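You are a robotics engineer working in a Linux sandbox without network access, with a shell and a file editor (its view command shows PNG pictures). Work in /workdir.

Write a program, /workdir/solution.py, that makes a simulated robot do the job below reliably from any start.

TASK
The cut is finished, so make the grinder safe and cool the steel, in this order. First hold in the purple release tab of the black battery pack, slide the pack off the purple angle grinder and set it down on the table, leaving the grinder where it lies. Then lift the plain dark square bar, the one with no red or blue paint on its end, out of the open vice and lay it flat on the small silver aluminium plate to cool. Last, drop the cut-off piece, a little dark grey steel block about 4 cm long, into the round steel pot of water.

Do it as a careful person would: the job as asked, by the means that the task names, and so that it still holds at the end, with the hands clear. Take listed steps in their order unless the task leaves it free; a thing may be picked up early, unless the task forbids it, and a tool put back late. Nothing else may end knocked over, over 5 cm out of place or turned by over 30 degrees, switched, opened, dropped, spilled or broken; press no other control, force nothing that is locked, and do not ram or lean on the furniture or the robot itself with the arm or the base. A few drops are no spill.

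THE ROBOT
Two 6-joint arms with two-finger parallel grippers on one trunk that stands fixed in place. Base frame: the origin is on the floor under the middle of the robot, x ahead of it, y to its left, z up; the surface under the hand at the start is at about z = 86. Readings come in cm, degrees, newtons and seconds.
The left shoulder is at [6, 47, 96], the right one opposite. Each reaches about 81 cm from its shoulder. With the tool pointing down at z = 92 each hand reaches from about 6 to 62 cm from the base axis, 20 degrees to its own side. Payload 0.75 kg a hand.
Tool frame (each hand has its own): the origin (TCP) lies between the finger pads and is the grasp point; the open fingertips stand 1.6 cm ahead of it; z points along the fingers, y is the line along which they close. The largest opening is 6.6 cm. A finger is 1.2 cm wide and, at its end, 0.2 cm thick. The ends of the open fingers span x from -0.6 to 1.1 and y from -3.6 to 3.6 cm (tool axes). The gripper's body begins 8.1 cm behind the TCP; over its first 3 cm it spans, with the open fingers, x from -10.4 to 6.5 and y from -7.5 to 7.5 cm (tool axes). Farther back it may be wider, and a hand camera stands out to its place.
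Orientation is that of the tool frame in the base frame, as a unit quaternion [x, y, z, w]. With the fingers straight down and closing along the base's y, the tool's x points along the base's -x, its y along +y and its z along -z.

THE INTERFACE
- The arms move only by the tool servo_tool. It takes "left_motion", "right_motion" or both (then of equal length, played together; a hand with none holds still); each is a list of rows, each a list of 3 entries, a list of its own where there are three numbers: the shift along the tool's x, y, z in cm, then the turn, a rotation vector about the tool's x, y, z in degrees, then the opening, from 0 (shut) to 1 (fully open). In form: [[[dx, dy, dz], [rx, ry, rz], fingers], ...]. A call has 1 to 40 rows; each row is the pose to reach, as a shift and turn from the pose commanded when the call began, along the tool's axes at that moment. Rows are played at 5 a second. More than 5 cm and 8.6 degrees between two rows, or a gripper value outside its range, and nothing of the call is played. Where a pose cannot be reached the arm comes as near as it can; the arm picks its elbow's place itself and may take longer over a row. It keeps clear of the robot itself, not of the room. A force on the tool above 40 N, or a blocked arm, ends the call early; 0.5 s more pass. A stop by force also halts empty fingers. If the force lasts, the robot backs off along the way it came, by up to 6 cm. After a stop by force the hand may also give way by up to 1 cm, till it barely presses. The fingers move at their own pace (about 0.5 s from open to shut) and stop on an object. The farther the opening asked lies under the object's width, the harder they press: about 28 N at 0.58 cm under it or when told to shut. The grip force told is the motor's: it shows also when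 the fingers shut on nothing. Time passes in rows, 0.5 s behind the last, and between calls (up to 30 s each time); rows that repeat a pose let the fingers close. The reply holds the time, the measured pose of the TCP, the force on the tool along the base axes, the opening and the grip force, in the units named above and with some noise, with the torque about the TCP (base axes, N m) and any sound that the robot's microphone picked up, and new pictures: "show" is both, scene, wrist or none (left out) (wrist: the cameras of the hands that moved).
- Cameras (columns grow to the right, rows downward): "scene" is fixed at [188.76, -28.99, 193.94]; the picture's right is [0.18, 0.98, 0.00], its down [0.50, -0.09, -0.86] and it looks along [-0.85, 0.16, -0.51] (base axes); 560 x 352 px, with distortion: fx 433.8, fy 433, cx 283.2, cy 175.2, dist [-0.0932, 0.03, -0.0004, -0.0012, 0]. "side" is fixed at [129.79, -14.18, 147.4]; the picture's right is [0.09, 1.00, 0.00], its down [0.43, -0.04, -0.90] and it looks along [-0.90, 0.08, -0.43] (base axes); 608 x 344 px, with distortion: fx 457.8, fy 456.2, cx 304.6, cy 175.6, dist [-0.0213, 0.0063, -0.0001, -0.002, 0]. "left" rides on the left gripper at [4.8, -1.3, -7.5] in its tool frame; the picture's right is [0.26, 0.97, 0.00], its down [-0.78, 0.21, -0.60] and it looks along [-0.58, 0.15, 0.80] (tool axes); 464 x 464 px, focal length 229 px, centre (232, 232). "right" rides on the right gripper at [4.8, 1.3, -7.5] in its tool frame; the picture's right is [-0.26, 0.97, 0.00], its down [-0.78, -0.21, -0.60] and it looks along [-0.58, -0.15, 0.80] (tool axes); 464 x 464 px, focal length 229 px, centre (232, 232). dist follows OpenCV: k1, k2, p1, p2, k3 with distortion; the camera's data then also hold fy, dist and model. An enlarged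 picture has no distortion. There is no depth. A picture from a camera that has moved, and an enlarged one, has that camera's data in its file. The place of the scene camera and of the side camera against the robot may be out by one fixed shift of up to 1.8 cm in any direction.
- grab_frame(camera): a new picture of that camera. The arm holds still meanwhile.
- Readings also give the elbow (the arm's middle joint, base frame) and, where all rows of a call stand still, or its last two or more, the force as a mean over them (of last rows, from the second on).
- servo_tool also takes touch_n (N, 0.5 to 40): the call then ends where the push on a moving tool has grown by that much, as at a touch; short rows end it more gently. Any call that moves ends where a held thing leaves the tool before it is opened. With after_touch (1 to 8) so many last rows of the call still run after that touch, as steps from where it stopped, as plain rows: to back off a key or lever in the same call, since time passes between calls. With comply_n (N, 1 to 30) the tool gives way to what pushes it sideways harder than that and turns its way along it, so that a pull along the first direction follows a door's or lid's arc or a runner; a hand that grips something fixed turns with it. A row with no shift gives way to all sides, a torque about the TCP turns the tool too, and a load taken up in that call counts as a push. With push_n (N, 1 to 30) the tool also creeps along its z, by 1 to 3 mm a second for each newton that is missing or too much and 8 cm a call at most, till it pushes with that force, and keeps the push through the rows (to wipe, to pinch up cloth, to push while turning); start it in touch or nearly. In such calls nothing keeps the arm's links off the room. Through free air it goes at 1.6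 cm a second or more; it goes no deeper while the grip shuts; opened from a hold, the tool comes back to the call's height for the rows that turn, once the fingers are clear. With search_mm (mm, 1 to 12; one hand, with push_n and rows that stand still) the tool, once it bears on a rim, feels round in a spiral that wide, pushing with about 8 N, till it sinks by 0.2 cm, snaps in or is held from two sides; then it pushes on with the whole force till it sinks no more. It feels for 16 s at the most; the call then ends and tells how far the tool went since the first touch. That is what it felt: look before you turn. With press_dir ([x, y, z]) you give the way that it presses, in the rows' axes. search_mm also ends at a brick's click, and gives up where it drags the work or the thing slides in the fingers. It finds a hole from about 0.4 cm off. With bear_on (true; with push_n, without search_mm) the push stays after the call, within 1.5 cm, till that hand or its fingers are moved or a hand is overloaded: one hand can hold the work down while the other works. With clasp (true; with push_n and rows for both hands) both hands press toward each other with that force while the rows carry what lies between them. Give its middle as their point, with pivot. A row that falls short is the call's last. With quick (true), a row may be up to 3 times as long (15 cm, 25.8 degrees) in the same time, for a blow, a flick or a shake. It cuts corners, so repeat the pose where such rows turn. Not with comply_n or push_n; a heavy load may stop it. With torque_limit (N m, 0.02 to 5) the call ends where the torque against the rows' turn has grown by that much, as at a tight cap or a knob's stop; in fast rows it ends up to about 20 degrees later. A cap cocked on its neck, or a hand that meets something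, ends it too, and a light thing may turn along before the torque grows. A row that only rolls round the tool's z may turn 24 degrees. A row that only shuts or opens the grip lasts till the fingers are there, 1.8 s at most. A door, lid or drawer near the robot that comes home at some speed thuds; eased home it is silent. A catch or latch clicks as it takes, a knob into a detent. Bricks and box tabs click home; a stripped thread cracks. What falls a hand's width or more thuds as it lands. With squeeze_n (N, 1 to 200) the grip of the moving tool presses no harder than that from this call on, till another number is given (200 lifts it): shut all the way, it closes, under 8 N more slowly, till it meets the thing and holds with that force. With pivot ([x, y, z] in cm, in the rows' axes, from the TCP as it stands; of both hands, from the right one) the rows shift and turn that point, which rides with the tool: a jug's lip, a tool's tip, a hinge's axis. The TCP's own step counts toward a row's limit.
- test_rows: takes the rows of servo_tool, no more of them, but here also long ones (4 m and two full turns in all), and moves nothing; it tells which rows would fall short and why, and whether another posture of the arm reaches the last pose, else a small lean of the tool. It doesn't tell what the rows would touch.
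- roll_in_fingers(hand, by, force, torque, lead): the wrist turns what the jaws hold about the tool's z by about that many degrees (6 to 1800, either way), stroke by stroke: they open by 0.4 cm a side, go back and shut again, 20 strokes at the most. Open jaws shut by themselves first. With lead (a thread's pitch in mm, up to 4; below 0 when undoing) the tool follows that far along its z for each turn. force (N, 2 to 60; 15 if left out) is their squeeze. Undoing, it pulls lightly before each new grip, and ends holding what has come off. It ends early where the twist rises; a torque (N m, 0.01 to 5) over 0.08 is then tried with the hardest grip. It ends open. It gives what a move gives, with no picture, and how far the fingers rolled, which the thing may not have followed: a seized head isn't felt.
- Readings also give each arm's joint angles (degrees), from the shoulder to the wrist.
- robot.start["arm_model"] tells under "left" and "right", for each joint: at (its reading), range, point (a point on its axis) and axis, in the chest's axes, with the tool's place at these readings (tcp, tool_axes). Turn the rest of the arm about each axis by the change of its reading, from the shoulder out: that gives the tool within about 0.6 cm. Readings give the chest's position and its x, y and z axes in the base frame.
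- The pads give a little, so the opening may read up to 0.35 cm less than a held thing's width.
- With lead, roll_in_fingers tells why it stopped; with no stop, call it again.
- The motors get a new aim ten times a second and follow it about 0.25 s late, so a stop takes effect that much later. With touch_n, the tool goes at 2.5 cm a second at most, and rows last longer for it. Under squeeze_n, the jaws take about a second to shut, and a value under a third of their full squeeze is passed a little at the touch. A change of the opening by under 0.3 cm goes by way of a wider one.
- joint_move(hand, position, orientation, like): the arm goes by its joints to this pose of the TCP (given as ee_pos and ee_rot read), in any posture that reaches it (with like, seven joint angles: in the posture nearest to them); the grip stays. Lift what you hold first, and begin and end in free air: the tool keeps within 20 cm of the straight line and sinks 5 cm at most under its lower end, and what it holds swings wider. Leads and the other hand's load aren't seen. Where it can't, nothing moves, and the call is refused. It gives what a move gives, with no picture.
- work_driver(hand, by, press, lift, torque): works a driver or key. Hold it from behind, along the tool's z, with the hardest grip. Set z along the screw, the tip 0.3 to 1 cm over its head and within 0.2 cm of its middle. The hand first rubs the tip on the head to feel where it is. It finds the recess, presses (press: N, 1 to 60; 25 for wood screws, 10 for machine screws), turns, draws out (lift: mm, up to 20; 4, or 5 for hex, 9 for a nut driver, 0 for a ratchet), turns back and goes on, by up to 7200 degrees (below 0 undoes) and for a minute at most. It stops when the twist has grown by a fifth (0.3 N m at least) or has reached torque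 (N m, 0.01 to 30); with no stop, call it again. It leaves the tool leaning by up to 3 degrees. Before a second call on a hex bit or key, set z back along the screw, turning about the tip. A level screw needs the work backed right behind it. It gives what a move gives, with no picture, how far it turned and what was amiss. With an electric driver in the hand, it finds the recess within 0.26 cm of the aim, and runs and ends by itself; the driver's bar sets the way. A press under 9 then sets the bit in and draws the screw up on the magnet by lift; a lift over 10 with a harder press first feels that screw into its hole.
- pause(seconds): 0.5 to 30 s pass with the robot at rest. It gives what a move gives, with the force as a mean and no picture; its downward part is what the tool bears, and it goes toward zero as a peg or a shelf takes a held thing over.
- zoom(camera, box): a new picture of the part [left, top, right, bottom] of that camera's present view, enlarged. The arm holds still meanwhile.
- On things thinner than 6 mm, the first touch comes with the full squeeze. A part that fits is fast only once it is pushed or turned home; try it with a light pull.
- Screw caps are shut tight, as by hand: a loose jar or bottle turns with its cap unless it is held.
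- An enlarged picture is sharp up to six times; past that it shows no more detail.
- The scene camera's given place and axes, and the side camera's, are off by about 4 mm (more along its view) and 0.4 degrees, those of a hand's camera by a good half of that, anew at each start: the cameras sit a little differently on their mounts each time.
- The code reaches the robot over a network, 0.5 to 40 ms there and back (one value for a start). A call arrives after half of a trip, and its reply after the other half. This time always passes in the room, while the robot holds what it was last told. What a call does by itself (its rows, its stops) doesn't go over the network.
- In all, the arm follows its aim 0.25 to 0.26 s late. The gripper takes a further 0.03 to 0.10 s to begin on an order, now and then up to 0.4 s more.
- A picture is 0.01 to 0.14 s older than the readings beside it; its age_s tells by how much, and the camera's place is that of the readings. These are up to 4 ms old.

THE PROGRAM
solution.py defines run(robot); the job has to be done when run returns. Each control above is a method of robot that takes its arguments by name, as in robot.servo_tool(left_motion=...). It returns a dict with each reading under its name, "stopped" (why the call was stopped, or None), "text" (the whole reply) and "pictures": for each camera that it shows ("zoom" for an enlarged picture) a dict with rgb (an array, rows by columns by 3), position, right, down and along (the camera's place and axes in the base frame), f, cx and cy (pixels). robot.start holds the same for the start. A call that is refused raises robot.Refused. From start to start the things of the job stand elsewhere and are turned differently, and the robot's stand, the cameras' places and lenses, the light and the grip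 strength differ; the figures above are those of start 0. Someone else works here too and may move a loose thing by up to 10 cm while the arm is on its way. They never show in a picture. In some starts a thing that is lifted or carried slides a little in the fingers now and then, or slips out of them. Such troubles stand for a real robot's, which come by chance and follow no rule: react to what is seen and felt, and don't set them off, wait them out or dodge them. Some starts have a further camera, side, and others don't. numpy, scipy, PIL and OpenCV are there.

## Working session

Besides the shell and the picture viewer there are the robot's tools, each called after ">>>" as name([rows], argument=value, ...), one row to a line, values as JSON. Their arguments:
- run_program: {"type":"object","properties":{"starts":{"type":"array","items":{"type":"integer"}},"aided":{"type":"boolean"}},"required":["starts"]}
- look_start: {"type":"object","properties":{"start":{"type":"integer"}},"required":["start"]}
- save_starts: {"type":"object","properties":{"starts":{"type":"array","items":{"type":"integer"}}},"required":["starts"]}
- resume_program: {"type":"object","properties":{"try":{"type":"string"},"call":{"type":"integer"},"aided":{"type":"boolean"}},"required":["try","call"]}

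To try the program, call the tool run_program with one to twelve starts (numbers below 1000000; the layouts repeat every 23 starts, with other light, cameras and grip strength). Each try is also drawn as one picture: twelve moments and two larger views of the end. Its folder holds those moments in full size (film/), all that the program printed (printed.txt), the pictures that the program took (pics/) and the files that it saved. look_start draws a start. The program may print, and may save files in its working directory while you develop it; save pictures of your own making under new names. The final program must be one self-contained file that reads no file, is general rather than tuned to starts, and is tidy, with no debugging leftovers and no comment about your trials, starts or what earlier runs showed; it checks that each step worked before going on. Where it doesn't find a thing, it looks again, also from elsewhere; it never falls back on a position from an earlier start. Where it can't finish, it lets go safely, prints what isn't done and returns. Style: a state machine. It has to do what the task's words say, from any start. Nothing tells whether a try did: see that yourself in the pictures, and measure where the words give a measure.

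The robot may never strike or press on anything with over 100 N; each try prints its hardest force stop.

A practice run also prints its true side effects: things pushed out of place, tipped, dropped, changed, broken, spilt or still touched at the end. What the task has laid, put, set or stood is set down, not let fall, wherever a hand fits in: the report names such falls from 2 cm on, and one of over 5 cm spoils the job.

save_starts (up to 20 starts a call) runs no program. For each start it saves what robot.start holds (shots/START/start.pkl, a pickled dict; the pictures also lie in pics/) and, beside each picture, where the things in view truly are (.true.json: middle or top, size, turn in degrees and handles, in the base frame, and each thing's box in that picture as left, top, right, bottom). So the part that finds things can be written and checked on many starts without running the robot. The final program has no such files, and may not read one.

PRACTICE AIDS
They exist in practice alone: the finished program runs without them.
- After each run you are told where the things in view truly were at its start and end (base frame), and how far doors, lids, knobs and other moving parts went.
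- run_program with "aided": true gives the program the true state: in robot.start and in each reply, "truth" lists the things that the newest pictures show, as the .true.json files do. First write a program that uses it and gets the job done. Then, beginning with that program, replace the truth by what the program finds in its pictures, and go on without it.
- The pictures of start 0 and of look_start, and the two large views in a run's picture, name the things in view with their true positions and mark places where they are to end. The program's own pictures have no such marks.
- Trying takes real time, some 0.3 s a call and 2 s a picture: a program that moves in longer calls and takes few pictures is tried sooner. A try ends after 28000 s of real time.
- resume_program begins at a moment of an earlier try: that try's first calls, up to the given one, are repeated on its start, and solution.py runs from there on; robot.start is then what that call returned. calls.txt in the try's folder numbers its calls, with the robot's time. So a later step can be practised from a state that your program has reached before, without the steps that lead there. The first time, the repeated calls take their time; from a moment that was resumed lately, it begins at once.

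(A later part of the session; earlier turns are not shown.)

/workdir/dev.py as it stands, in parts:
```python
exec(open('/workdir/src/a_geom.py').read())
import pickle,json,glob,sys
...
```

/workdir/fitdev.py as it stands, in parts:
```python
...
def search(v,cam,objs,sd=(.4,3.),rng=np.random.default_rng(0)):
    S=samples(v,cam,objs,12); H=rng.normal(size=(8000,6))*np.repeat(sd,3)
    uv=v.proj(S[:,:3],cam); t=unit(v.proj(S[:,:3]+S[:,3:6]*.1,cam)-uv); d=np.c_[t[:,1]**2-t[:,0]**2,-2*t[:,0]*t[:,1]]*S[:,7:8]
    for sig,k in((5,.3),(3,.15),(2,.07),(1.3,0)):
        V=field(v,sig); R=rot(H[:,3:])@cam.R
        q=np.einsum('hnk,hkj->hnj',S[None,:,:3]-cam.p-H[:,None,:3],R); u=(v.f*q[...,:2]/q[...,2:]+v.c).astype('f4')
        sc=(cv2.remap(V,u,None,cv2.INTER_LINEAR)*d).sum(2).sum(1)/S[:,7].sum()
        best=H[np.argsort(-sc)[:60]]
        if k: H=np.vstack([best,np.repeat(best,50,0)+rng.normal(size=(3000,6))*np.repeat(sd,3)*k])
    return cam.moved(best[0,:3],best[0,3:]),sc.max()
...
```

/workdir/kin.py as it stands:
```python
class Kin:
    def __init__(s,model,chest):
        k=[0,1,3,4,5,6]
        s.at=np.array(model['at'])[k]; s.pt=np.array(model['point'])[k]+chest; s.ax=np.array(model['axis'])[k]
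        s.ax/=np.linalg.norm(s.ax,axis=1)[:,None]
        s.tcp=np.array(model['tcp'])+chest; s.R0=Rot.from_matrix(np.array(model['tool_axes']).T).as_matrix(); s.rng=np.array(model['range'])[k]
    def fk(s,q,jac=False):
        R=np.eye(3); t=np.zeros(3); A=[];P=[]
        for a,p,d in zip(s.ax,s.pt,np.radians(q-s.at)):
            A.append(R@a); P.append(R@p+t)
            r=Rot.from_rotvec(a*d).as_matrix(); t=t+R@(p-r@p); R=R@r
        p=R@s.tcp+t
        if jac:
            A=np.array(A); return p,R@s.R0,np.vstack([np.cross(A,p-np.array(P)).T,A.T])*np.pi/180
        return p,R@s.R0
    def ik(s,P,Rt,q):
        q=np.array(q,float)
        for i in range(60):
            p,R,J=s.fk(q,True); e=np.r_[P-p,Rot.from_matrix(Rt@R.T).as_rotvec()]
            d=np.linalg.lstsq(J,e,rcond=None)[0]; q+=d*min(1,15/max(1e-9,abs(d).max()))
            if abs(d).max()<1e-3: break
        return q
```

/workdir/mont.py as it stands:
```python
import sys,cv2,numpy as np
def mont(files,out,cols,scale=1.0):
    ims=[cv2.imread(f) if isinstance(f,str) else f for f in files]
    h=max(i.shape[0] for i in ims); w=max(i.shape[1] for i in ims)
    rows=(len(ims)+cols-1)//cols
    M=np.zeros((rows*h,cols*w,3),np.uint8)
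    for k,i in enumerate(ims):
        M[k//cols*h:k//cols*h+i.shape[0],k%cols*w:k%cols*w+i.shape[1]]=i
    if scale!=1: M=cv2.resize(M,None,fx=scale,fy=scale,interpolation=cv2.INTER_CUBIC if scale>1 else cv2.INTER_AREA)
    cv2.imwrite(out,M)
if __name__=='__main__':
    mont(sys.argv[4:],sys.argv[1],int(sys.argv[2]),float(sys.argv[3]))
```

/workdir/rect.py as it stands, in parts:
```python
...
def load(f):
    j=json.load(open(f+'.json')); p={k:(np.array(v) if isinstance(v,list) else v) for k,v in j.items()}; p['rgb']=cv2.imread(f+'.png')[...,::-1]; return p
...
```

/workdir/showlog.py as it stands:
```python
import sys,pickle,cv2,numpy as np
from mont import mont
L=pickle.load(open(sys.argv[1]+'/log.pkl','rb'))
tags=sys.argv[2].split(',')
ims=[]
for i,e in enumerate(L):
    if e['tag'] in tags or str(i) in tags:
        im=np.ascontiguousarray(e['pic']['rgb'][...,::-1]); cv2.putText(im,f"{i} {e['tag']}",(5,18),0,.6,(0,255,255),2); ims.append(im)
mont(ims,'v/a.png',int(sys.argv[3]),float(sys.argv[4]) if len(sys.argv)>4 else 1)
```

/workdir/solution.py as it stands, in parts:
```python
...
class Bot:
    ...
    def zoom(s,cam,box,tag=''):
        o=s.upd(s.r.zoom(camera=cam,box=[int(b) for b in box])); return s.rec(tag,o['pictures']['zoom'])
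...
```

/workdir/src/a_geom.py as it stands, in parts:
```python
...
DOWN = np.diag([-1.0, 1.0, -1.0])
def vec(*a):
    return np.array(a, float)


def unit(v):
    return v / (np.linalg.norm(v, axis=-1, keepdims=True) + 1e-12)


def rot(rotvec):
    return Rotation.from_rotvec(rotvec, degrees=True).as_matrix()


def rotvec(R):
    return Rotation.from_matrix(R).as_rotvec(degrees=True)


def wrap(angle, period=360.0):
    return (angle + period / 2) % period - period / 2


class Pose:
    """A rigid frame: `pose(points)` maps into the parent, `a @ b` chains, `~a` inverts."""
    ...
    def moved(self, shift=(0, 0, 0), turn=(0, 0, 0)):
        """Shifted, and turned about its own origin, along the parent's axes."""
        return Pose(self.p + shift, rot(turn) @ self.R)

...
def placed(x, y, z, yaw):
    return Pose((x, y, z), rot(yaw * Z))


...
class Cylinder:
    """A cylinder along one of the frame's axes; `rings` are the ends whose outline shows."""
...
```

View /workdir/v/a.png

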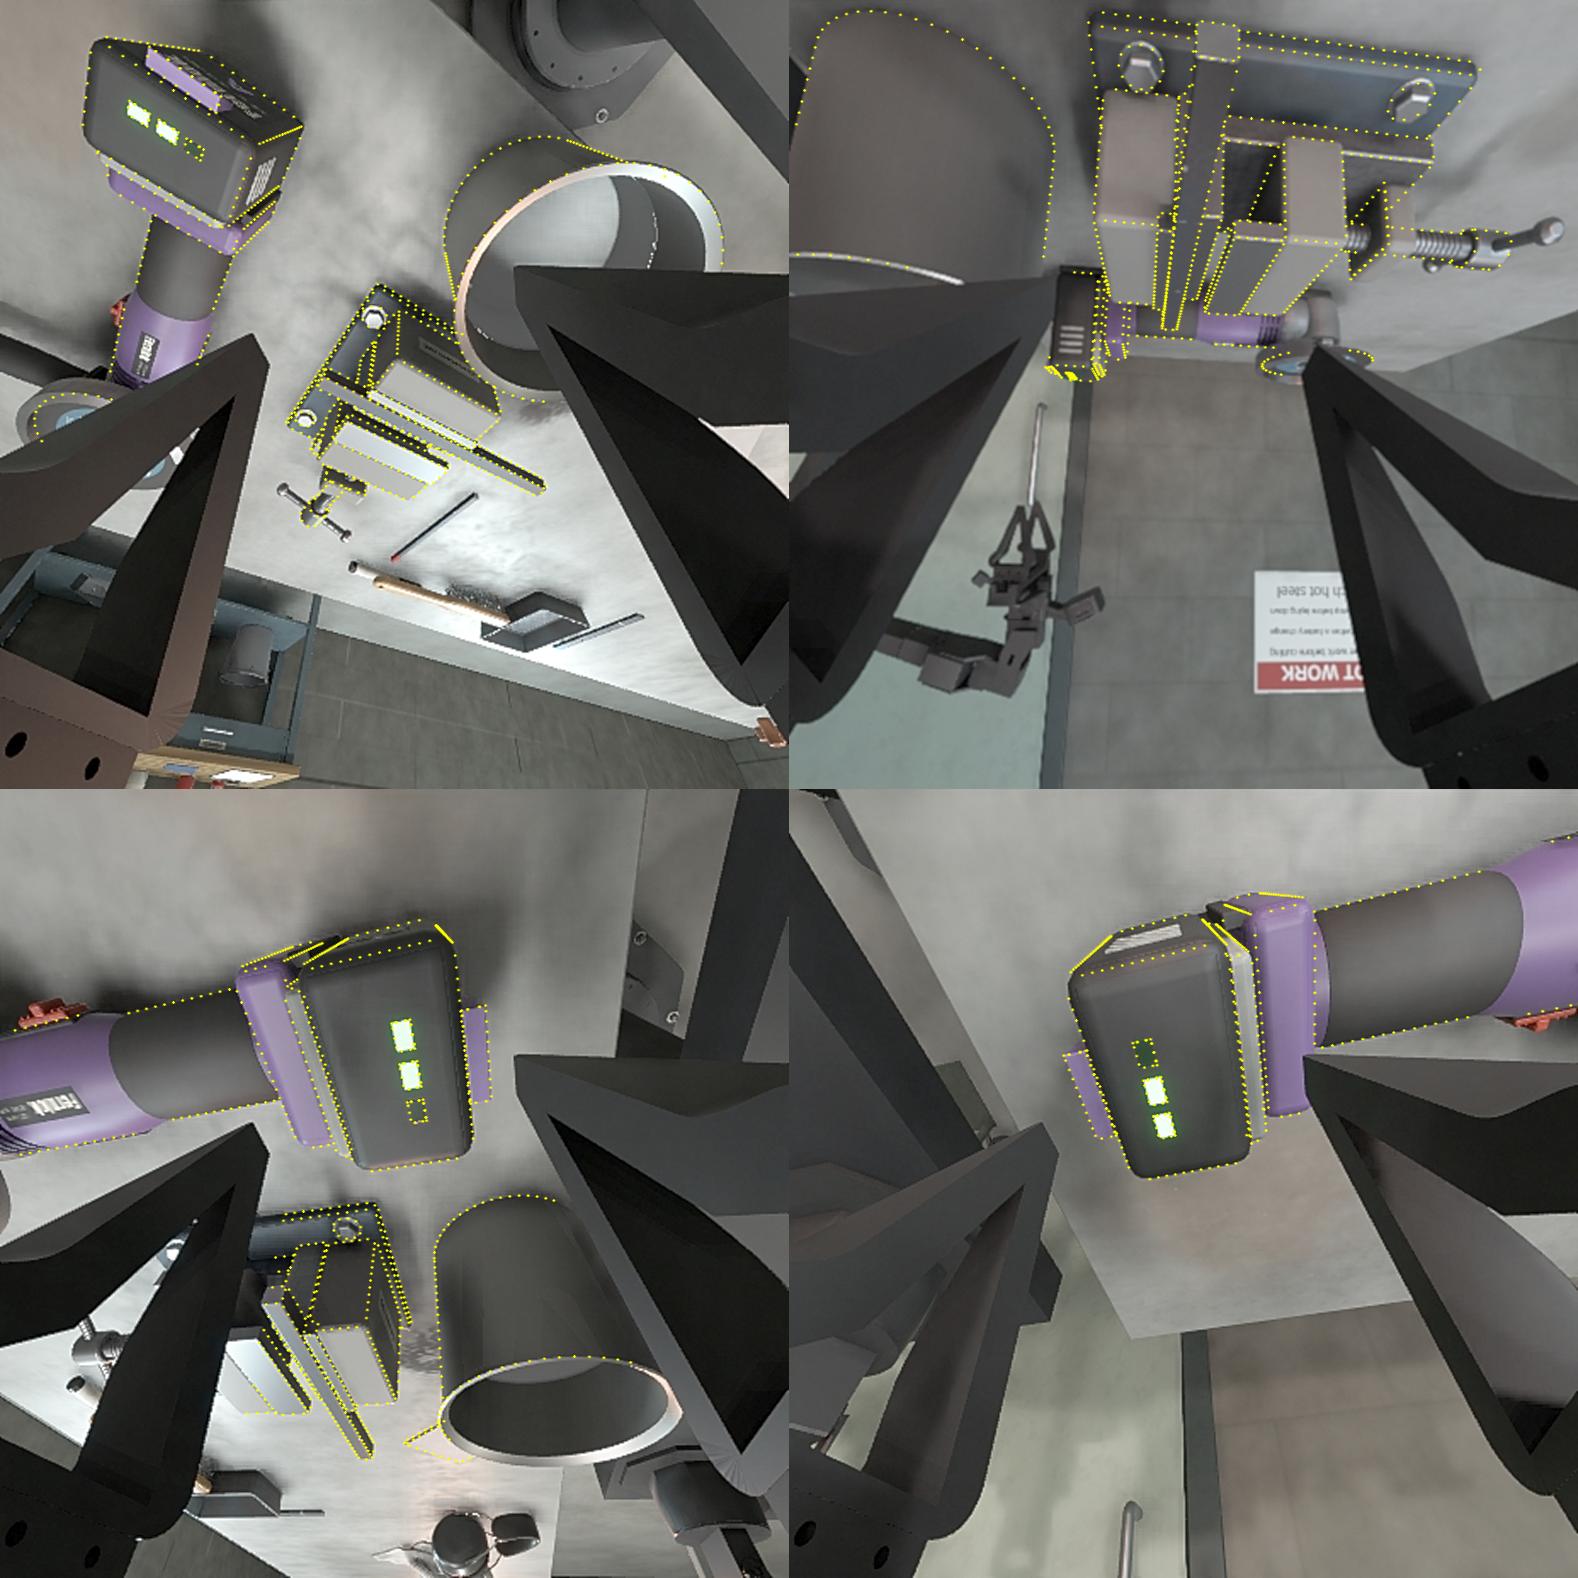

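```bash
cd /workdir; cat > model0.py <<'E'
VICE=[Box((-5.1,14.5),(-7.5,7.5),(0,1.3),.4),Box((-4.6,-.6),(-5,5),(1.3,9.35),.4),Box((-1.4,-.6),(-5,5),(8.5,9.5)),Box((-.6,1.8),(-5,5),(1.4,8.5)),
 Box((2.4,5),(-5,5),(8.5,9.5)),Box((5,8.4),(-5,5),(3.1,9.4),.4),Box((1.8,14.4),(-4,4),(1.4,3)),Box((12.4,14.4),(-2.4,2.4),(3,7.4),.4)]+[Cylinder(2,(x,y),(1.3,1.55),1.05,rings=(1,),sides=False) for x in(-2.6,11.4) for y in(-6.2,6.2)]+[Cylinder(0,(0,5.6),(8.4,19.2),.85,.3,()),Cylinder(0,(0,5.6),(19.2,21.6),1.2,.5)]
BAR=[Box((-11,11),(-.6,.6),(-.6,.6))]
PLATE=[Box((-7.5,7.5),(-5,5),(-.2,.2))]
PIECE=[Box((-2,2),(-.6,.6),(-.6,.6))]
POT=[Cylinder(2,(0,0),(0.3,12.7),6.2,.5,(0,)),Cylinder(2,(0,0),(12.7,12.9),6.45,1,(1,),False),Cylinder(2,(0,0),(12.9,12.95),5.9,1,(1,),False)]
PACK=[Box((-2.5,2),(-3.55,3.55),(-5.3,5.2),.5),Box((2,2.6),(-3,3),(-5,4.5),.2),Box((-3.17,-2.5),(-1.5,1.5),(4.7,4.8))]+[Box((-1,-.48),(y-.4,y+.4),(5.2,5.27)) for y in(-1.2,0,1.2)]
GRINDER=[Box((2.9,5),(-3.65,3.65),(-6.1,2.27),.5),Cylinder(0,(0,-2.6),(5,13),2.7,1,()),Cylinder(0,(0,-2.6),(15,23),3.1,1,()),Cylinder(2,(27.1,0),(2.1,2.3),6.2,1,(1,),False),Cylinder(2,(27.1,0),(2.3,2.35),4.1,1,(1,),False)]
def world(T):
    c=lambda n:np.array(T[n]['centre'])
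    g=lambda n:placed(*c(n),T[n]['yaw'])
    b=c('square steel bar'); p=c('quench pot'); bt=c('battery pack')+[0,0,.05]
    return [(VICE,placed(b[0],b[1]-2.5,86,0)),(BAR,g('square steel bar')),(PLATE,g('aluminium coupon')),(PIECE,g('steel sample')),(POT,placed(p[0],p[1],86,0)),(PACK,placed(*bt,0)),(GRINDER,placed(*bt,0))]
def truth(i):
    T={}
    for f in glob.glob(f'/workdir/shots/{i%23}/pics/*.true.json'):
        for t in json.load(open(f))['things']: T[t['name']]=t
    return T
E
python3 fitdims.py | tail -29 | grep -E "^(4|5|6|0 [07])"; cat > errmodel.py <<'E'
from fitdev import *
from scipy.optimize import least_squares
Rot=Rotation
exec(open('kin.py').read())
F=[f for f in pickle.load(open('fit0.pkl','rb')) if not f[2].endswith('z')]; cams,=pickle.load(open('fit1.pkl','rb'))
st=pickle.load(open('shots/0/start.pkl','rb'))
Ls={r:pickle.load(open(f'runs/{r}/log.pkl','rb')) for r in('005_start0','004_start0')}
for h in('left','right'):
    K=Kin(st['arm_model'][h],vec(0,0,96)); D=[]
    for (run,i,hh,v,_),cam in zip(F,cams):
        if hh!=h: continue
        r=Ls[run][i]['read']; tool=Pose(r[h+'_ee_pos'],Rotation.from_quat(r[h+'_ee_rot']).as_matrix())
        q=np.array(r[h+'_joint angles'])[[0,1,3,4,5,6]]; D.append((q,tool,~tool@v.pose,cam))
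    print(h,D[0][2].p,D[1][2].p,D[-1][2].p)
    def res(x,mode,show=False):
        out=[]
        for q,tool,mount,cam in D:
            a=Pose(*K.fk(q)); b=Pose(*K.fk(q+x[:6])); t=b@~a@tool
            if mode==1: t=Pose(tool.p+tool.R@x[12:15]*0+x[12:15],t.R)
            c=t@Pose(x[6:9],rot(x[9:12]))@mount
            tr=cam@~mount; m=c@~mount
            e=np.r_[tr.p-m.p,rotvec(tr.R@m.R.T)]; out.append(e/[.1,.1,.1,.3,.3,.3])
            if show: print('   ',q,e)
        return np.r_[np.ravel(out),x[:6]/3,x[6:9]/.3,x[9:12]/.5,x[12:]/.5]
    for mode in(0,1):
        s=least_squares(res,np.zeros(15),args=(mode,)); print(h,mode,s.x,s.cost); 
        if mode==0: res(s.x,mode,True)
E
python3 errmodel.py
```

```text
0 0 [-5.06 14.47 -7.49  7.53  0.16  1.19]
0 7 [12.26 14.38 -2.32  2.33  3.14  7.55]
4 0 [-0.01 -0.    0.  ] [ 0.23 12.63] 6.2
4 1 [ 0.02 -0.04  0.  ] [12.61 12.81] 6.47
4 2 [-0.05 -0.11  0.  ] [12.93 12.98] 5.9
5 0 [-2.47  2.   -3.54  3.5  -5.42  5.11]
5 1 [ 1.93  2.59 -3.03  2.95 -5.48  4.51]
5 2 [-3.17 -2.49 -1.51  1.43  4.77  4.78]
5 3 [-1.01 -0.48 -1.66 -0.84  5.26  5.28]
5 4 [-1.01 -0.47 -0.46  0.36  5.21  5.27]
5 5 [-0.99 -0.49  0.76  1.51  5.32  5.3 ]
6 0 [ 2.96  5.02 -3.69  3.63 -6.13  2.26]
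6 1 [ 0.   -0.03 -2.64] [ 5. 13.] 2.7
6 2 [ 0.   -0.03 -2.62] [15. 23.] 3.1
6 3 [27.17  0.12  0.  ] [2.22 2.42] 6.1
6 4 [27.1  0.   0. ] [2.3  2.35] 4.1
left [ 4.73 -1.31 -7.55] [ 4.72 -1.29 -7.55] [ 4.82 -1.3  -7.5 ]
left 0 [ 1.97  0.01  0.36 -4.25 -1.23 -5.44  0.13 -0.08  0.21  0.   -0.33  0.15  0.    0.    0.  ] 146.12499318083758
    [ 33.4  -7.   81.   -0.1 106.7  33.3] [-1.14 -0.04 -0.09 -0.15 -1.6   0.59]
    [ 42.3   9.6  69.9  -0.4 100.6  42. ] [-0.1  -0.2   0.09  0.35 -0.02  0.31]
    [46.7 16.7 63.6 -0.3 99.6  1.9] [ 0.09 -0.18 -0.02  0.22  0.37  0.23]
    [ 51.   27.   47.7  -0.1 105.3 -39.2] [ 0.09 -0.26 -0.05  0.38  0.37  0.18]
    [ 34.4  25.2  60.2  20.6  82.1 -56.3] [ 0.08 -0.1   0.11  0.39 -0.04 -0.12]
    [ 34.6  29.1  60.6  39.7  65.3 -64.6] [ 0.15 -0.13  0.17  0.31 -0.33 -0.18]
    [ 31.7  29.2  59.3  30.8  75.7 -61.5] [ 0.1  -0.11  0.13  0.3  -0.22 -0.2 ]
    [ 41.8  25.7  46.1  -0.6 106.   41.5] [ 0.09  0.22 -0.02 -0.26  0.25  0.07]
    [ 41.7  28.2  45.2   0.1 106.5 121.6] [ 0.19 -0.3  -0.32  1.28  0.76 -0.27]
    [ 31.5  28.4  57.9  29.6  76.5 119.4] [ 0.01  0.28 -0.06 -0.28 -0.37  0.06]
    [ 36.8  33.7  55.3  33.6  67.7 120.2] [ 0.12  0.21 -0.05 -0.22 -0.35  0.04]
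left 1 [ 1.36 -0.04 -0.05 -4.38 -0.59 -5.92  0.03  0.05  0.1   0.09 -0.41  0.16 -0.13 -0.5  -0.55] 155.99756195182243
right [ 4.73  1.17 -7.51] [ 4.75  1.16 -7.51] [ 4.72  1.35 -7.49]
right 0 [ 1.22 -0.24  0.42 -1.96 -0.9  -1.87 -0.31  0.18  0.23  0.24  0.06 -0.06  0.    0.    0.  ] 17.202701672528434
    [ 45.3  -7.2  87.5   0.  100.6  45.1] [-0.06  0.15 -0.03 -0.04 -0.11  0.09]
    [42.7  6.3 73.2  0.1 99.5 -2.2] [-0.01  0.07 -0.07 -0.05 -0.03  0.09]
    [ 37.9   9.7  73.    0.   97.1 -51.9] [ 0.02  0.09 -0.02 -0.21  0.03 -0.07]
    [ 32.6  22.1  60.3   0.1  98.1 -57.3] [-0.   -0.07 -0.04 -0.1  -0.17 -0.04]
    [ 23.6  15.7  67.4   0.1  97.9 -66.5] [-0.04 -0.06  0.01 -0.01 -0.14 -0.04]
    [ 48.3  16.2  62.5  -0.5 100.6  28. ] [ 0.04  0.   -0.08  0.03  0.01  0.17]
    [46.8 19.6 64.1 -6.6 82.6 26.8] [ 0.11 -0.07 -0.11 -0.12 -0.02  0.05]
    [  0.1 -19.3  94.    0.  106.3   0.3] [-0.05 -0.16 -0.04  0.67 -0.27  0.33]
    [ 26.9   5.7  61.3   0.4 113.5  26.9] [-0.09  0.05  0.04 -0.04 -0.16  0.06]
    [ 27.2   0.4  83.    0.2  96.2 -62.8] [-0.05  0.07  0.07 -0.14 -0.04 -0.08]
    [ 27.2   0.2  92.9  -0.3  86.8 -62.8] [ 0.    0.04 -0.01 -0.08 -0.02 -0.15]
    [ 27.3   0.4  97.8   0.   81.2 -62.7] [ 0.   -0.   -0.02 -0.08 -0.12 -0.13]
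    [27.2  0.7 82.7  0.  96.6 27.2] [-0.02 -0.    0.07  0.06 -0.01 -0.07]
    [ 27.2   0.9  82.5   0.   96.7 117.3] [ 0.05 -0.01  0.07 -0.02  0.39 -0.06]
    [ 27.2   0.8  92.8   0.1  86.8 117.3] [-0.02 -0.02  0.04 -0.04 -0.09 -0.01]
    [ 27.1   0.8  98.2   0.2  81.  117.2] [-0.04 -0.03  0.02 -0.   -0.28 -0.07]
    [ 27.1   0.7  83.5   0.2  96.2 117.3] [-0.02 -0.    0.06 -0.    0.17 -0.06]
right 1 [ 0.81 -0.01 -0.01 -1.97 -0.74 -2.28 -0.35  0.19  0.11  0.23  0.07 -0.06  0.02  0.17 -0.16] 28.319059941445584
```

```bash
cd /workdir; python3 - <<'E'
s=open('src/a_geom.py').read()
s=s.replace('''def rot(rotvec):
    return Rotation.from_rotvec(rotvec, degrees=True).as_matrix()
''','''def rot(turn):
    x, y, z = np.radians(turn)
    angle = np.sqrt(x * x + y * y + z * z) + 1e-12
    K = np.array([[0, -z, y], [z, 0, -x], [-y, x, 0]]) / angle
    return np.eye(3) + np.sin(angle) * K + (1 - np.cos(angle)) * K @ K
''')
s=s.replace('''def wrap(angle''','''def angle_about(axis, a, b):
    """The turn about `axis` that takes the direction a toward b."""
    return np.degrees(np.arctan2(np.linalg.det([axis, a, b]), a @ b - (a @ axis) * (b @ axis)))


def wrap(angle''')
open('src/a_geom.py','w').write(s)
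E
sed -i 's/R=rot(H\[:,3:\])@cam.R/R=Rotation.from_rotvec(H[:,3:],degrees=True).as_matrix()@cam.R/' fitdev.py
cat > arm0.py <<'E'
class Arm:
    PLAY = vec(0.3, 1.9, 0.75, 0.4, 0.4, 0.3)
    SAG = vec(0.0, 1.1, 0.35, 0.0, 0.0, 0.0)

    def __init__(self, robot, side):
        self.robot, self.side = robot, side
        model = robot.start["arm_model"][side]
        chest = Pose(robot.start["chest position"], np.array(robot.start["chest axes"]).T)
        self.used = [i for i, (lo, hi) in enumerate(model["range"]) if hi > lo]
        self.home = np.array(model["at"])[self.used]
        self.limits = np.array(model["range"])[self.used]
        self.points = chest(model["point"])[self.used]
        self.axes = unit(np.array(model["axis"])[self.used] @ chest.R.T)
        self.tool = chest @ Pose(model["tcp"], Rotation.from_matrix(np.array(model["tool_axes"]).T).as_matrix())
        self.wrist = (~self.tool)(self.points[4])
        self.offset = np.zeros(6)
        self.play = np.zeros(6)
        self.opening = 1.0
        self.read(robot.start)

    def read(self, reply):
        self.reply=reply
        self.q = np.array(reply[self.side + "_joint angles"])[self.used]
        self.width = reply[self.side + "_gripper_width"]

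    def links(self, q):
        frames = [Pose()]
        for axis, point, turn in zip(self.axes, self.points, q - self.home):
            R = rot(axis * turn)
            frames.append(frames[-1] @ Pose(point - R @ point, R))
        return frames

    def fk(self, q):
        return self.links(q)[-1] @ self.tool

    @property
    def pose(self):
        return self.fk(self.q + self.offset)

    def ik(self, pose):
        """Joint readings that put the tool truly at `pose`, elbow up; None beyond reach."""
        a, (_, shoulder, elbow, _, wrist, _) = self.axes, self.points
        aim = pose(self.wrist) - shoulder
        upper, fore = elbow - shoulder, wrist - elbow
        cos = (aim @ aim - upper @ upper - fore @ fore) / (2 * np.linalg.norm(upper) * np.linalg.norm(fore))
        if abs(cos) > 0.985:
            return None
        d = np.zeros(6)
        d[0] = angle_about(a[0], np.cross(a[1], Z), aim)
        d[2] = np.degrees(np.arccos(cos)) - angle_about(a[2], upper, fore)
        d[1] = angle_about(a[1], upper + rot(a[2] * d[2]) @ fore, rot(-a[0] * d[0]) @ aim)
        rest = (rot(a[0] * d[0]) @ rot(a[1] * d[1]) @ rot(a[2] * d[2])).T @ pose.R @ self.tool.R.T
        roll = rest @ a[5]
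        d[3] = angle_about(a[3], a[5], roll)
        d[4] = angle_about(a[4], a[5], rot(-a[3] * d[3]) @ roll)
        d[5] = angle_about(a[5], a[4], (rot(a[3] * d[3]) @ rot(a[4] * d[4])).T @ rest @ a[4])
        q = wrap(self.home + d - self.offset)
        return q if np.all((q > self.limits[:, 0] + 3) & (q < self.limits[:, 1] - 3)) else None

    def follow(self, path, hold=2, **options):
        before, start = self.q, self.fk(self.q - self.SAG + self.play)
        rows, play = [], self.play
        for previous, q in zip([self.q] + path, path):
            play = np.clip(play + 10 * (q - previous), -self.PLAY / 2, self.PLAY / 2)
            step = ~start @ self.fk(q - self.SAG + play)
            rows.append([step.p.tolist(), rotvec(step.R).tolist(), self.opening])
        reply = self.robot.servo_tool(**{self.side + "_motion": rows + rows[-1:] * hold}, **options)
        self.read(reply)
        self.play = np.clip(play + path[-1] - self.q, -self.PLAY / 2, self.PLAY / 2)
        return reply

    def line(self, goal, step=2.0, **options):
        now = self.pose
        shift, turn = goal.p - now.p, rotvec(goal.R @ now.R.T)
        n = int(max(np.linalg.norm(shift) / step, np.linalg.norm(turn) / 5)) + 1
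        path = [self.ik(now.moved(shift * k / n, turn * k / n)) for k in range(1, n + 1)]
        assert all(q is not None for q in path), 'unreachable'
        r=self.follow(path, **options)
        self.tell('line',goal); return r

    def swing(self,goal):
        q=self.ik(goal); assert q is not None
        while True:
            d=q-self.q; n=int(max(abs(d)/vec(2,2,3,4,4,5)))+1
            self.follow([self.q+d*k/n for k in range(1,min(n,20)+1)])
            if n<=20: break
        self.tell('swing',goal)
    def settle(self,goal,tol=.12,n=3):
        for i in range(n):
            if np.linalg.norm(self.pose.p-goal.p)<tol: break
            self.line(goal)
    def grip(self,o,**kw):
        self.opening=o; self.follow([self.q],hold=4,**kw); self.tell('grip',self.pose)
    def tell(self,tag,goal):
        r=self.reply; s=self.side
        print(tag,s,goal.p,'err',self.pose.p-goal.p,rotvec(self.pose.R@goal.R.T),'F',r[s+'_contact_force'],'w',self.width,r[s+'_grip_force'],r['stopped'],[k+':'+str(v) for k,v in r.items() if not k.startswith(('left','right','chest')) and k not in('stopped','text','clock','pictures','truth')])
import pickle
np.set_printoptions(precision=2,suppress=True,linewidth=200)
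LOG=[]
def shot(robot,cam,tag='',box=None):
    o=robot.grab_frame(camera=cam) if box is None else robot.zoom(camera=cam,box=[int(b) for b in box])
    p=list(o['pictures'].values())[0]; LOG.append(dict(tag=tag,pic=p,read=o)); pickle.dump(LOG,open('log.pkl','wb'))
    return o
def zat(robot,cam,P,h,tag=''):
    p=robot.start['pictures'][cam]; d=np.array(P)-p['position']; z=d@p['along']; c=vec(p['cx'],p['cy'])+p['f']*vec(d@p['right'],d@p['down'])/z; r=h*.5*p['f']/z
    H,W=p['rgb'].shape[:2]; return shot(robot,cam,tag,[max(0,c[0]-r),max(0,c[1]-r*.6),min(W,c[0]+r),min(H,c[1]+r*.6)])
def tr(o,*names):
    for t in o.get('truth',[]):
        if any(n in t['name'] for n in names): print('    ',t['name'],t['centre'],t.get('yaw'),t.get('tilt'),t.get('now'))
E
cat > e4.py <<'E'
def run(robot):
    R=Arm(robot,'right'); R.offset=vec(1.22,-.24,.42,-1.96,-.9,-1.87)
    bat=vec(38.3,-30.5,92.15); G=Pose(bat+[-.28,0,4.35],rot(90*Z)@DOWN)
    R.swing(G.moved((0,0,10))); R.line(G.moved((0,0,3))); R.settle(G.moved((0,0,3))); shot(robot,'right','pre')
    R.line(G,step=.7); R.settle(G); shot(robot,'right','at')
    R.grip(0); tr(shot(robot,'right','shut'),'battery','grinder')
    for dz in(1,2,4,6,7,8,9):
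        R.line(G.moved((0,0,dz)),step=.5); tr(zat(robot,'side',bat+[5,0,4],30,'up%d'%dz),'battery','grinder')
    shot(robot,'right','held')
    R.line(G.moved((-3,0,9)),step=.7); tr(zat(robot,'side',bat+[5,0,4],30,'back'),'battery','grinder')
    R.line(G.moved((-3,-12,9)),step=1)
    R.line(G.moved((-3,-12,1)),step=1)
    for dz in(0,-.5,-1,-1.5): R.line(G.moved((-3,-12,dz)),step=.3); tr(shot(robot,'scene'),'battery pack')
    R.grip(1); R.line(G.moved((-3,-12,8)),step=1); tr(shot(robot,'right','end'),'battery','grinder')
E
cat src/a_geom.py arm0.py e4.py > solution.py
```

```text
(no output)
```

>>> run_program(starts=[0], aided=true)

```text
start 0: the program ran to its end; ended at 47 s after 41 calls; force stops 3, the hardest at 42 N; side effects: angle grinder was pushed out of place; picture: runs/007_start0/film.png
truly, at the start (base frame, cm): angle grinder middle [52.4, -34.7, 90.8], turned 0.0 degrees; square steel bar middle [47.6, -7.5, 95.1], turned 90.0 degrees; aluminium coupon middle [39.6, 24.0, 86.2], turned 44.0 degrees; steel sample middle [34.1, 8.0, 86.6], turned -49.0 degrees; quench pot middle [33.0, -10.0, 92.5], turned 90.0 degrees; battery release tab middle [35.5, -30.5, 96.2], turned to -0.0 degrees (shut 0.0, open 14.0); battery pack middle [38.3, -30.5, 92.1], turned 0.0 degrees; ear defenders middle [40.0, 60.0, 90.1], turned 90.0 degrees; vice jaw middle [54.0, -10.0, 92.5], slid to 3.0 (shut 0.0, open 3.2); cut-off disc middle [65.4, -30.5, 94.3], turned to 0.0 degrees (shut 0.0, open 360.0); vice screw handle middle [65.0, -10.0, 91.6], turned to 2700.0 degrees (shut 0.0, open 2880.0)
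truly, at the end (base frame, cm): angle grinder middle [50.0, -44.9, 90.8], turned 6.0 degrees; square steel bar middle [47.6, -7.5, 95.1], turned 90.0 degrees; aluminium coupon middle [39.6, 24.0, 86.2], turned 44.0 degrees; steel sample middle [34.1, 8.0, 86.6], turned -49.0 degrees; quench pot middle [33.0, -10.0, 92.5], turned 90.0 degrees; battery release tab middle [32.8, -42.6, 96.2], turned to -0.0 degrees (shut 0.0, open 14.0); battery pack middle [35.5, -42.3, 92.1], turned 6.0 degrees; grinder switch middle [52.1, -43.9, 89.6], slid to 0.0 (shut 0.0, open 1.2); cut-off disc middle [62.5, -39.3, 94.3], turned to 0.0 degrees (shut 0.0, open 360.0); ear defenders middle [40.0, 60.0, 90.1], turned 90.0 degrees; vice jaw middle [54.0, -10.0, 92.5], slid to 3.0 (shut 0.0, open 3.2)
truly, parts that move: battery release tab turns from 0 (shut) to 14 (open) degrees: -0 at the start, -0 to 14 on the way, -0 at the end; vice jaw slides from 0 (shut) to 32 (open) mm: 30 at the start, 30 to 30 on the way, 30 at the end; cut-off disc turns from 0 (shut) to 360 (open) degrees: 0 at the start, 0 to 0 on the way, 0 at the end; vice screw handle turns from 0 (shut) to 2880 (open) degrees: 2700 at the start, 2700 to 2700 on the way, 2700 at the end; grinder switch slides from 0 (shut) to 12 (open) mm: 0 at the start, 0 to 0 on the way, 0 at the end
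33.9, 93.2] None None 0.0
line right [ 35.02 -42.5  105.5 ] err [-0.22  0.53  0.66] [ 1.75 -1.11  2.8 ] F [18.3, 7.1, -6.0] w 5.22 27.9 None []
line right [ 35.02 -42.5   97.5 ] err [-0.16 -0.06  1.28] [ 0.75 -1.84 -0.38] F [-1.5, 2.4, 12.6] w 4.85 22.9 None ['heard:click']
line right [ 35.02 -42.5   96.5 ] err [0.2  0.13 1.59] [ 0.71 -2.75 -0.14] F [-10.0, 2.1, 36.5] w 4.92 25.6 None []
     battery pack [35.4, -42.3, 92.1] 6.0 0 None
line right [ 35.02 -42.5   96.  ] err [0.19 0.13 2.15] [ 0.72 -2.85 -0.14] F [2.8, 0.6, 5.6] w 4.92 24.9 stopped in row 2 (right hand): the force on the tool passed its limit at 40 N (the readings are from after the stop); the commanded pose is now the measured one ['stops so far:1, the hardest at 40 N', 'stopped in row 2 (right hand):the force on the tool passed its limit at 40 N (the readings are from after the stop); the commanded pose is now the measured one']
     battery pack [35.5, -42.3, 92.1] 6.0 0 None
line right [ 35.02 -42.5   95.5 ] err [0.19 0.13 2.6 ] [ 0.74 -3.05  0.26] F [3.6, 0.4, 5.7] w 4.92 25.8 stopped in row 8 (right hand): the force on the tool passed its limit at 42 N (the readings are from after the stop); the commanded pose is now the measured one ['stops so far:2, the hardest at 42 N', 'stopped in row 8 (right hand):the force on the tool passed its limit at 42 N (the readings are from after the stop); the commanded pose is now the measured one']
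     battery pack [35.5, -42.3, 92.1] 6.0 0 None
line right [ 35.02 -42.5   95.  ] err [0.18 0.11 3.05] [ 0.6  -3.38  0.43] F [2.6, 0.6, 7.1] w 4.88 24.7 stopped in row 8 (right hand): the force on the tool passed its limit at 40 N (the readings are from after the stop); the commanded pose is now the measured one ['stops so far:3, the hardest at 42 N', 'stopped in row 8 (right hand):the force on the tool passed its limit at 40 N (the readings are from after the stop); the commanded pose is now the measured one']
     battery pack [35.5, -42.3, 92.1] 6.0 0 None
grip right [ 35.25 -42.41  98.11] err [0. 0. 0.] [0. 0. 0.] F [-7.0, -1.0, -3.0] w 6.59 0.1 None ['stops so far:3, the hardest at 42 N']
line right [ 35.02 -42.5  104.5 ] err [ 0.08 -0.06  0.4 ] [ 0.21 -0.8  -0.16] F [-12.7, -2.0, -9.3] w 6.59 0.2 None ['stops so far:3, the hardest at 42 N']
     angle grinder [50.0, -44.9, 90.8] 6.0 0 None
     battery release tab [32.8, -42.6, 96.2] None None -0.0
     battery pack [35.5, -42.3, 92.1] 6.0 0 None
     grinder switch [52.1, -43.9, 89.6] None None 0.0
```

```bash
cd /workdir; cut -c1-170 runs/007_start0/printed.txt | grep -v switch | head -48; python3 showlog.py runs/007_start0 at,shut,up2,up6,up9,back 3 .8
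```

```text
swing right [ 38.02 -30.5  106.5 ] err [0.11 0.05 0.1 ] [-0.04 -0.18  0.03] F [15.0, 8.8, 8.5] w 6.61 0.0 None []
line right [ 38.02 -30.5   99.5 ] err [-0.06  0.   -0.05] [-0.08  0.13  0.25] F [1.7, 1.6, 7.3] w 6.61 0.1 None []
line right [ 38.02 -30.5   96.5 ] err [ 0.1  -0.12 -0.13] [ 0.13  0.13 -0.11] F [2.9, 2.7, 7.3] w 6.61 0.1 None []
line right [ 38.02 -30.5   96.5 ] err [ 0.15 -0.14 -0.13] [-0.08 -0.09 -0.21] F [3.2, 0.2, -7.1] w 6.61 0.1 None []
line right [ 38.02 -30.5   96.5 ] err [-0.12  0.15 -0.06] [-0.17  0.09 -0.11] F [3.4, 0.3, -8.9] w 6.61 0.1 None []
line right [ 38.02 -30.5   96.5 ] err [-0.    0.11  0.05] [ 0.22 -0.04 -0.11] F [5.9, 3.2, -3.1] w 6.61 0.0 None []
grip right [ 38.13 -30.45  96.55] err [0. 0. 0.] [0. 0. 0.] F [8.8, 3.9, -1.0] w 5.32 27.6 None ['heard:click']
     angle grinder [52.4, -34.7, 90.8] 0.0 0 None
     battery release tab [35.7, -30.5, 96.2] None None 12.3
     battery pack [38.2, -30.5, 92.1] 0.0 0 None
line right [ 38.02 -30.5   97.5 ] err [-0.06 -0.18 -0.69] [-0.48  0.27  0.34] F [-0.4, -2.4, -21.7] w 5.31 27.9 None []
     angle grinder [52.2, -34.9, 90.9] 1.0 0 None
     battery release tab [35.6, -30.8, 96.4] None None 12.8
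     battery pack [38.1, -30.8, 92.4] 1.0 0 None
line right [ 38.02 -30.5   98.5 ] err [-0.29 -0.15 -0.67] [-0.77  1.69  0.23] F [-0.3, -3.3, -25.7] w 5.32 28.1 None []
     angle grinder [51.8, -34.8, 91.4] 0.0 2 None
     battery release tab [35.4, -30.7, 97.5] None None 11.9
     battery pack [37.7, -30.7, 93.4] 0.0 2 None
line right [ 38.02 -30.5  100.5 ] err [-0.08 -0.04 -0.68] [-0.73  1.6   0.13] F [6.0, 1.5, -28.1] w 5.4 27.9 None []
     angle grinder [51.6, -34.8, 92.3] 0.0 6 None
     battery release tab [35.5, -30.6, 99.5] None None 8.4
     battery pack [37.7, -30.6, 95.2] 0.0 6 None
line right [ 38.02 -30.5  102.5 ] err [0.02 0.03 0.22] [-0.08 -0.31 -0.13] F [5.0, 0.1, -25.9] w 5.54 27.4 None []
     angle grinder [51.0, -34.7, 93.6] 0.0 12 None
     battery release tab [35.5, -30.5, 102.3] None None 1.9
     battery pack [37.4, -30.5, 97.8] 0.0 12 None
line right [ 38.02 -30.5  103.5 ] err [ 0.12 -0.02  0.39] [ 0.1  -0.45 -0.15] F [5.6, 2.6, -26.9] w 5.55 28.1 None []
     angle grinder [50.8, -34.7, 94.2] 0.0 14 None
     battery release tab [35.7, -30.5, 103.4] None None -0.0
     battery pack [37.4, -30.5, 98.9] 0.0 14 None
line right [ 38.02 -30.5  104.5 ] err [0.12 0.02 0.12] [ 0.14 -0.31 -0.16] F [2.9, -0.3, -25.1] w 5.55 28.5 None []
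     angle grinder [50.5, -34.7, 94.5] 0.0 15 None
     battery release tab [35.6, -30.5, 104.2] None None -0.0
     battery pack [37.2, -30.5, 99.6] 0.0 15 None
line right [ 38.02 -30.5  105.5 ] err [-0.09  0.06  0.2 ] [ 0.28 -0.13  0.04] F [2.4, 1.1, -25.1] w 5.22 28.2 None []
     angle grinder [50.2, -34.7, 94.9] 0.0 17 None
     battery release tab [35.6, -30.4, 105.0] None None -0.0
     battery pack [37.1, -30.4, 100.3] 0.0 17 None
line right [ 35.02 -30.5  105.5 ] err [0.04 0.07 0.45] [ 0.18 -0.75 -0.16] F [22.5, 10.0, -6.9] w 5.23 28.1 None []
     angle grinder [47.2, -34.7, 95.0] 0.0 18 None
     battery release tab [32.8, -30.4, 105.2] None None -0.0
     battery pack [34.2, -30.4, 100.5] 0.0 18 None
line right [ 35.02 -42.5  105.5 ] err [-0.22  0.53  0.66] [ 1.75 -1.11  2.8 ] F [18.3, 7.1, -6.0] w 5.22 27.9 None []
line right [ 35.02 -42.5   97.5 ] err [-0.16 -0.06  1.28] [ 0.75 -1.84 -0.38] F [-1.5, 2.4, 12.6] w 4.85 22.9 None ['heard:click']
line right [ 35.02 -42.5   96.5 ] err [0.2  0.13 1.59] [ 0.71 -2.75 -0.14] F [-10.0, 2.1, 36.5] w 4.92 25.6 None []
     battery pack [35.4, -42.3, 92.1] 6.0 0 None
line right [ 35.02 -42.5   96.  ] err [0.19 0.13 2.15] [ 0.72 -2.85 -0.14] F [2.8, 0.6, 5.6] w 4.92 24.9 stopped in row 2 (right hand): the force on the tool passed its l
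     battery pack [35.5, -42.3, 92.1] 6.0 0 None
```

View /workdir/v/a.png

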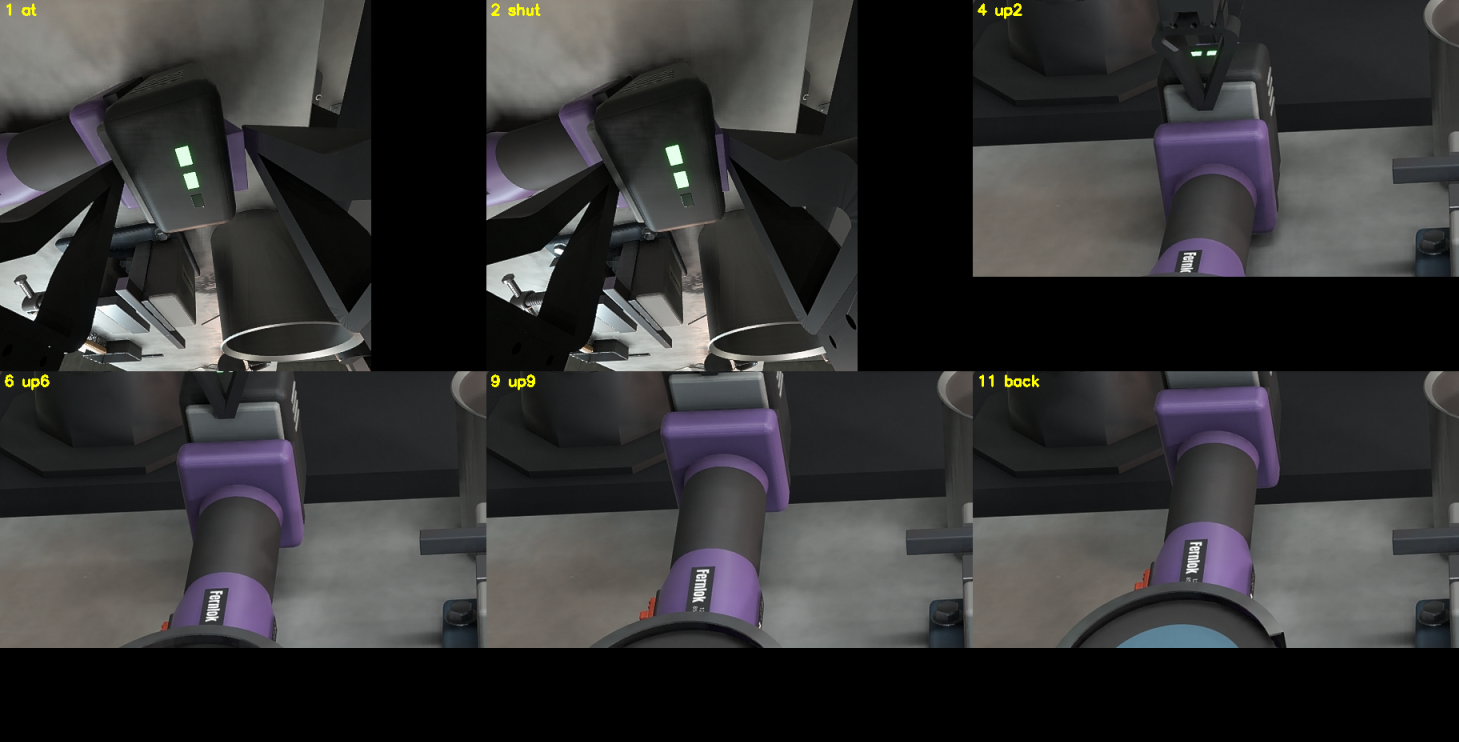

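```bash
cd /workdir; cat > e5.py <<'E'
def state(robot):
    o=robot.grab_frame(camera='right'); T={t['name']:t for t in o['truth']}
    b=T['battery pack']; g=T['angle grinder']
    print('      pack',b['centre'],b['yaw'],b['tilt'],'grinder',g['centre'],g['foot_top_z'],g['tilt'],'tab',T.get('battery release tab',{}).get('now'))
    return b
def run(robot):
    R=Arm(robot,'right'); R.offset=vec(1.22,-.24,.42,-1.96,-.9,-1.87)
    bat=vec(38.3,-30.5,92.15); yaw=0
    R.swing(Pose(bat+[0,0,12],rot(90*Z)@DOWN))
    for dz,lean,dx in((5.0,0,-.28),(5.5,0,-.28),(4.8,8,-.3),(4.6,-8,-.2),(4.1,0,-.28)):
        print('=== trial',dz,lean)
        G=placed(*bat,yaw)@Pose([dx,0,dz],rot(lean*Y)@rot(90*Z)@DOWN)
        U=G@Pose((0,0,-3))
        R.line(U); R.settle(U); R.line(G,step=.7); R.settle(G,.15,2)
        R.grip(0); state(robot)
        R.line(G.moved((0,0,1.5)),step=.3); state(robot)
        R.line(G.moved((0,0,.2)),step=.3); R.grip(1); R.line(U); b=state(robot); bat=vec(*b['centre'][:2],92.15); yaw=b['yaw']
E
cat src/a_geom.py arm0.py e5.py > solution.py
```

```text
(no output)
```

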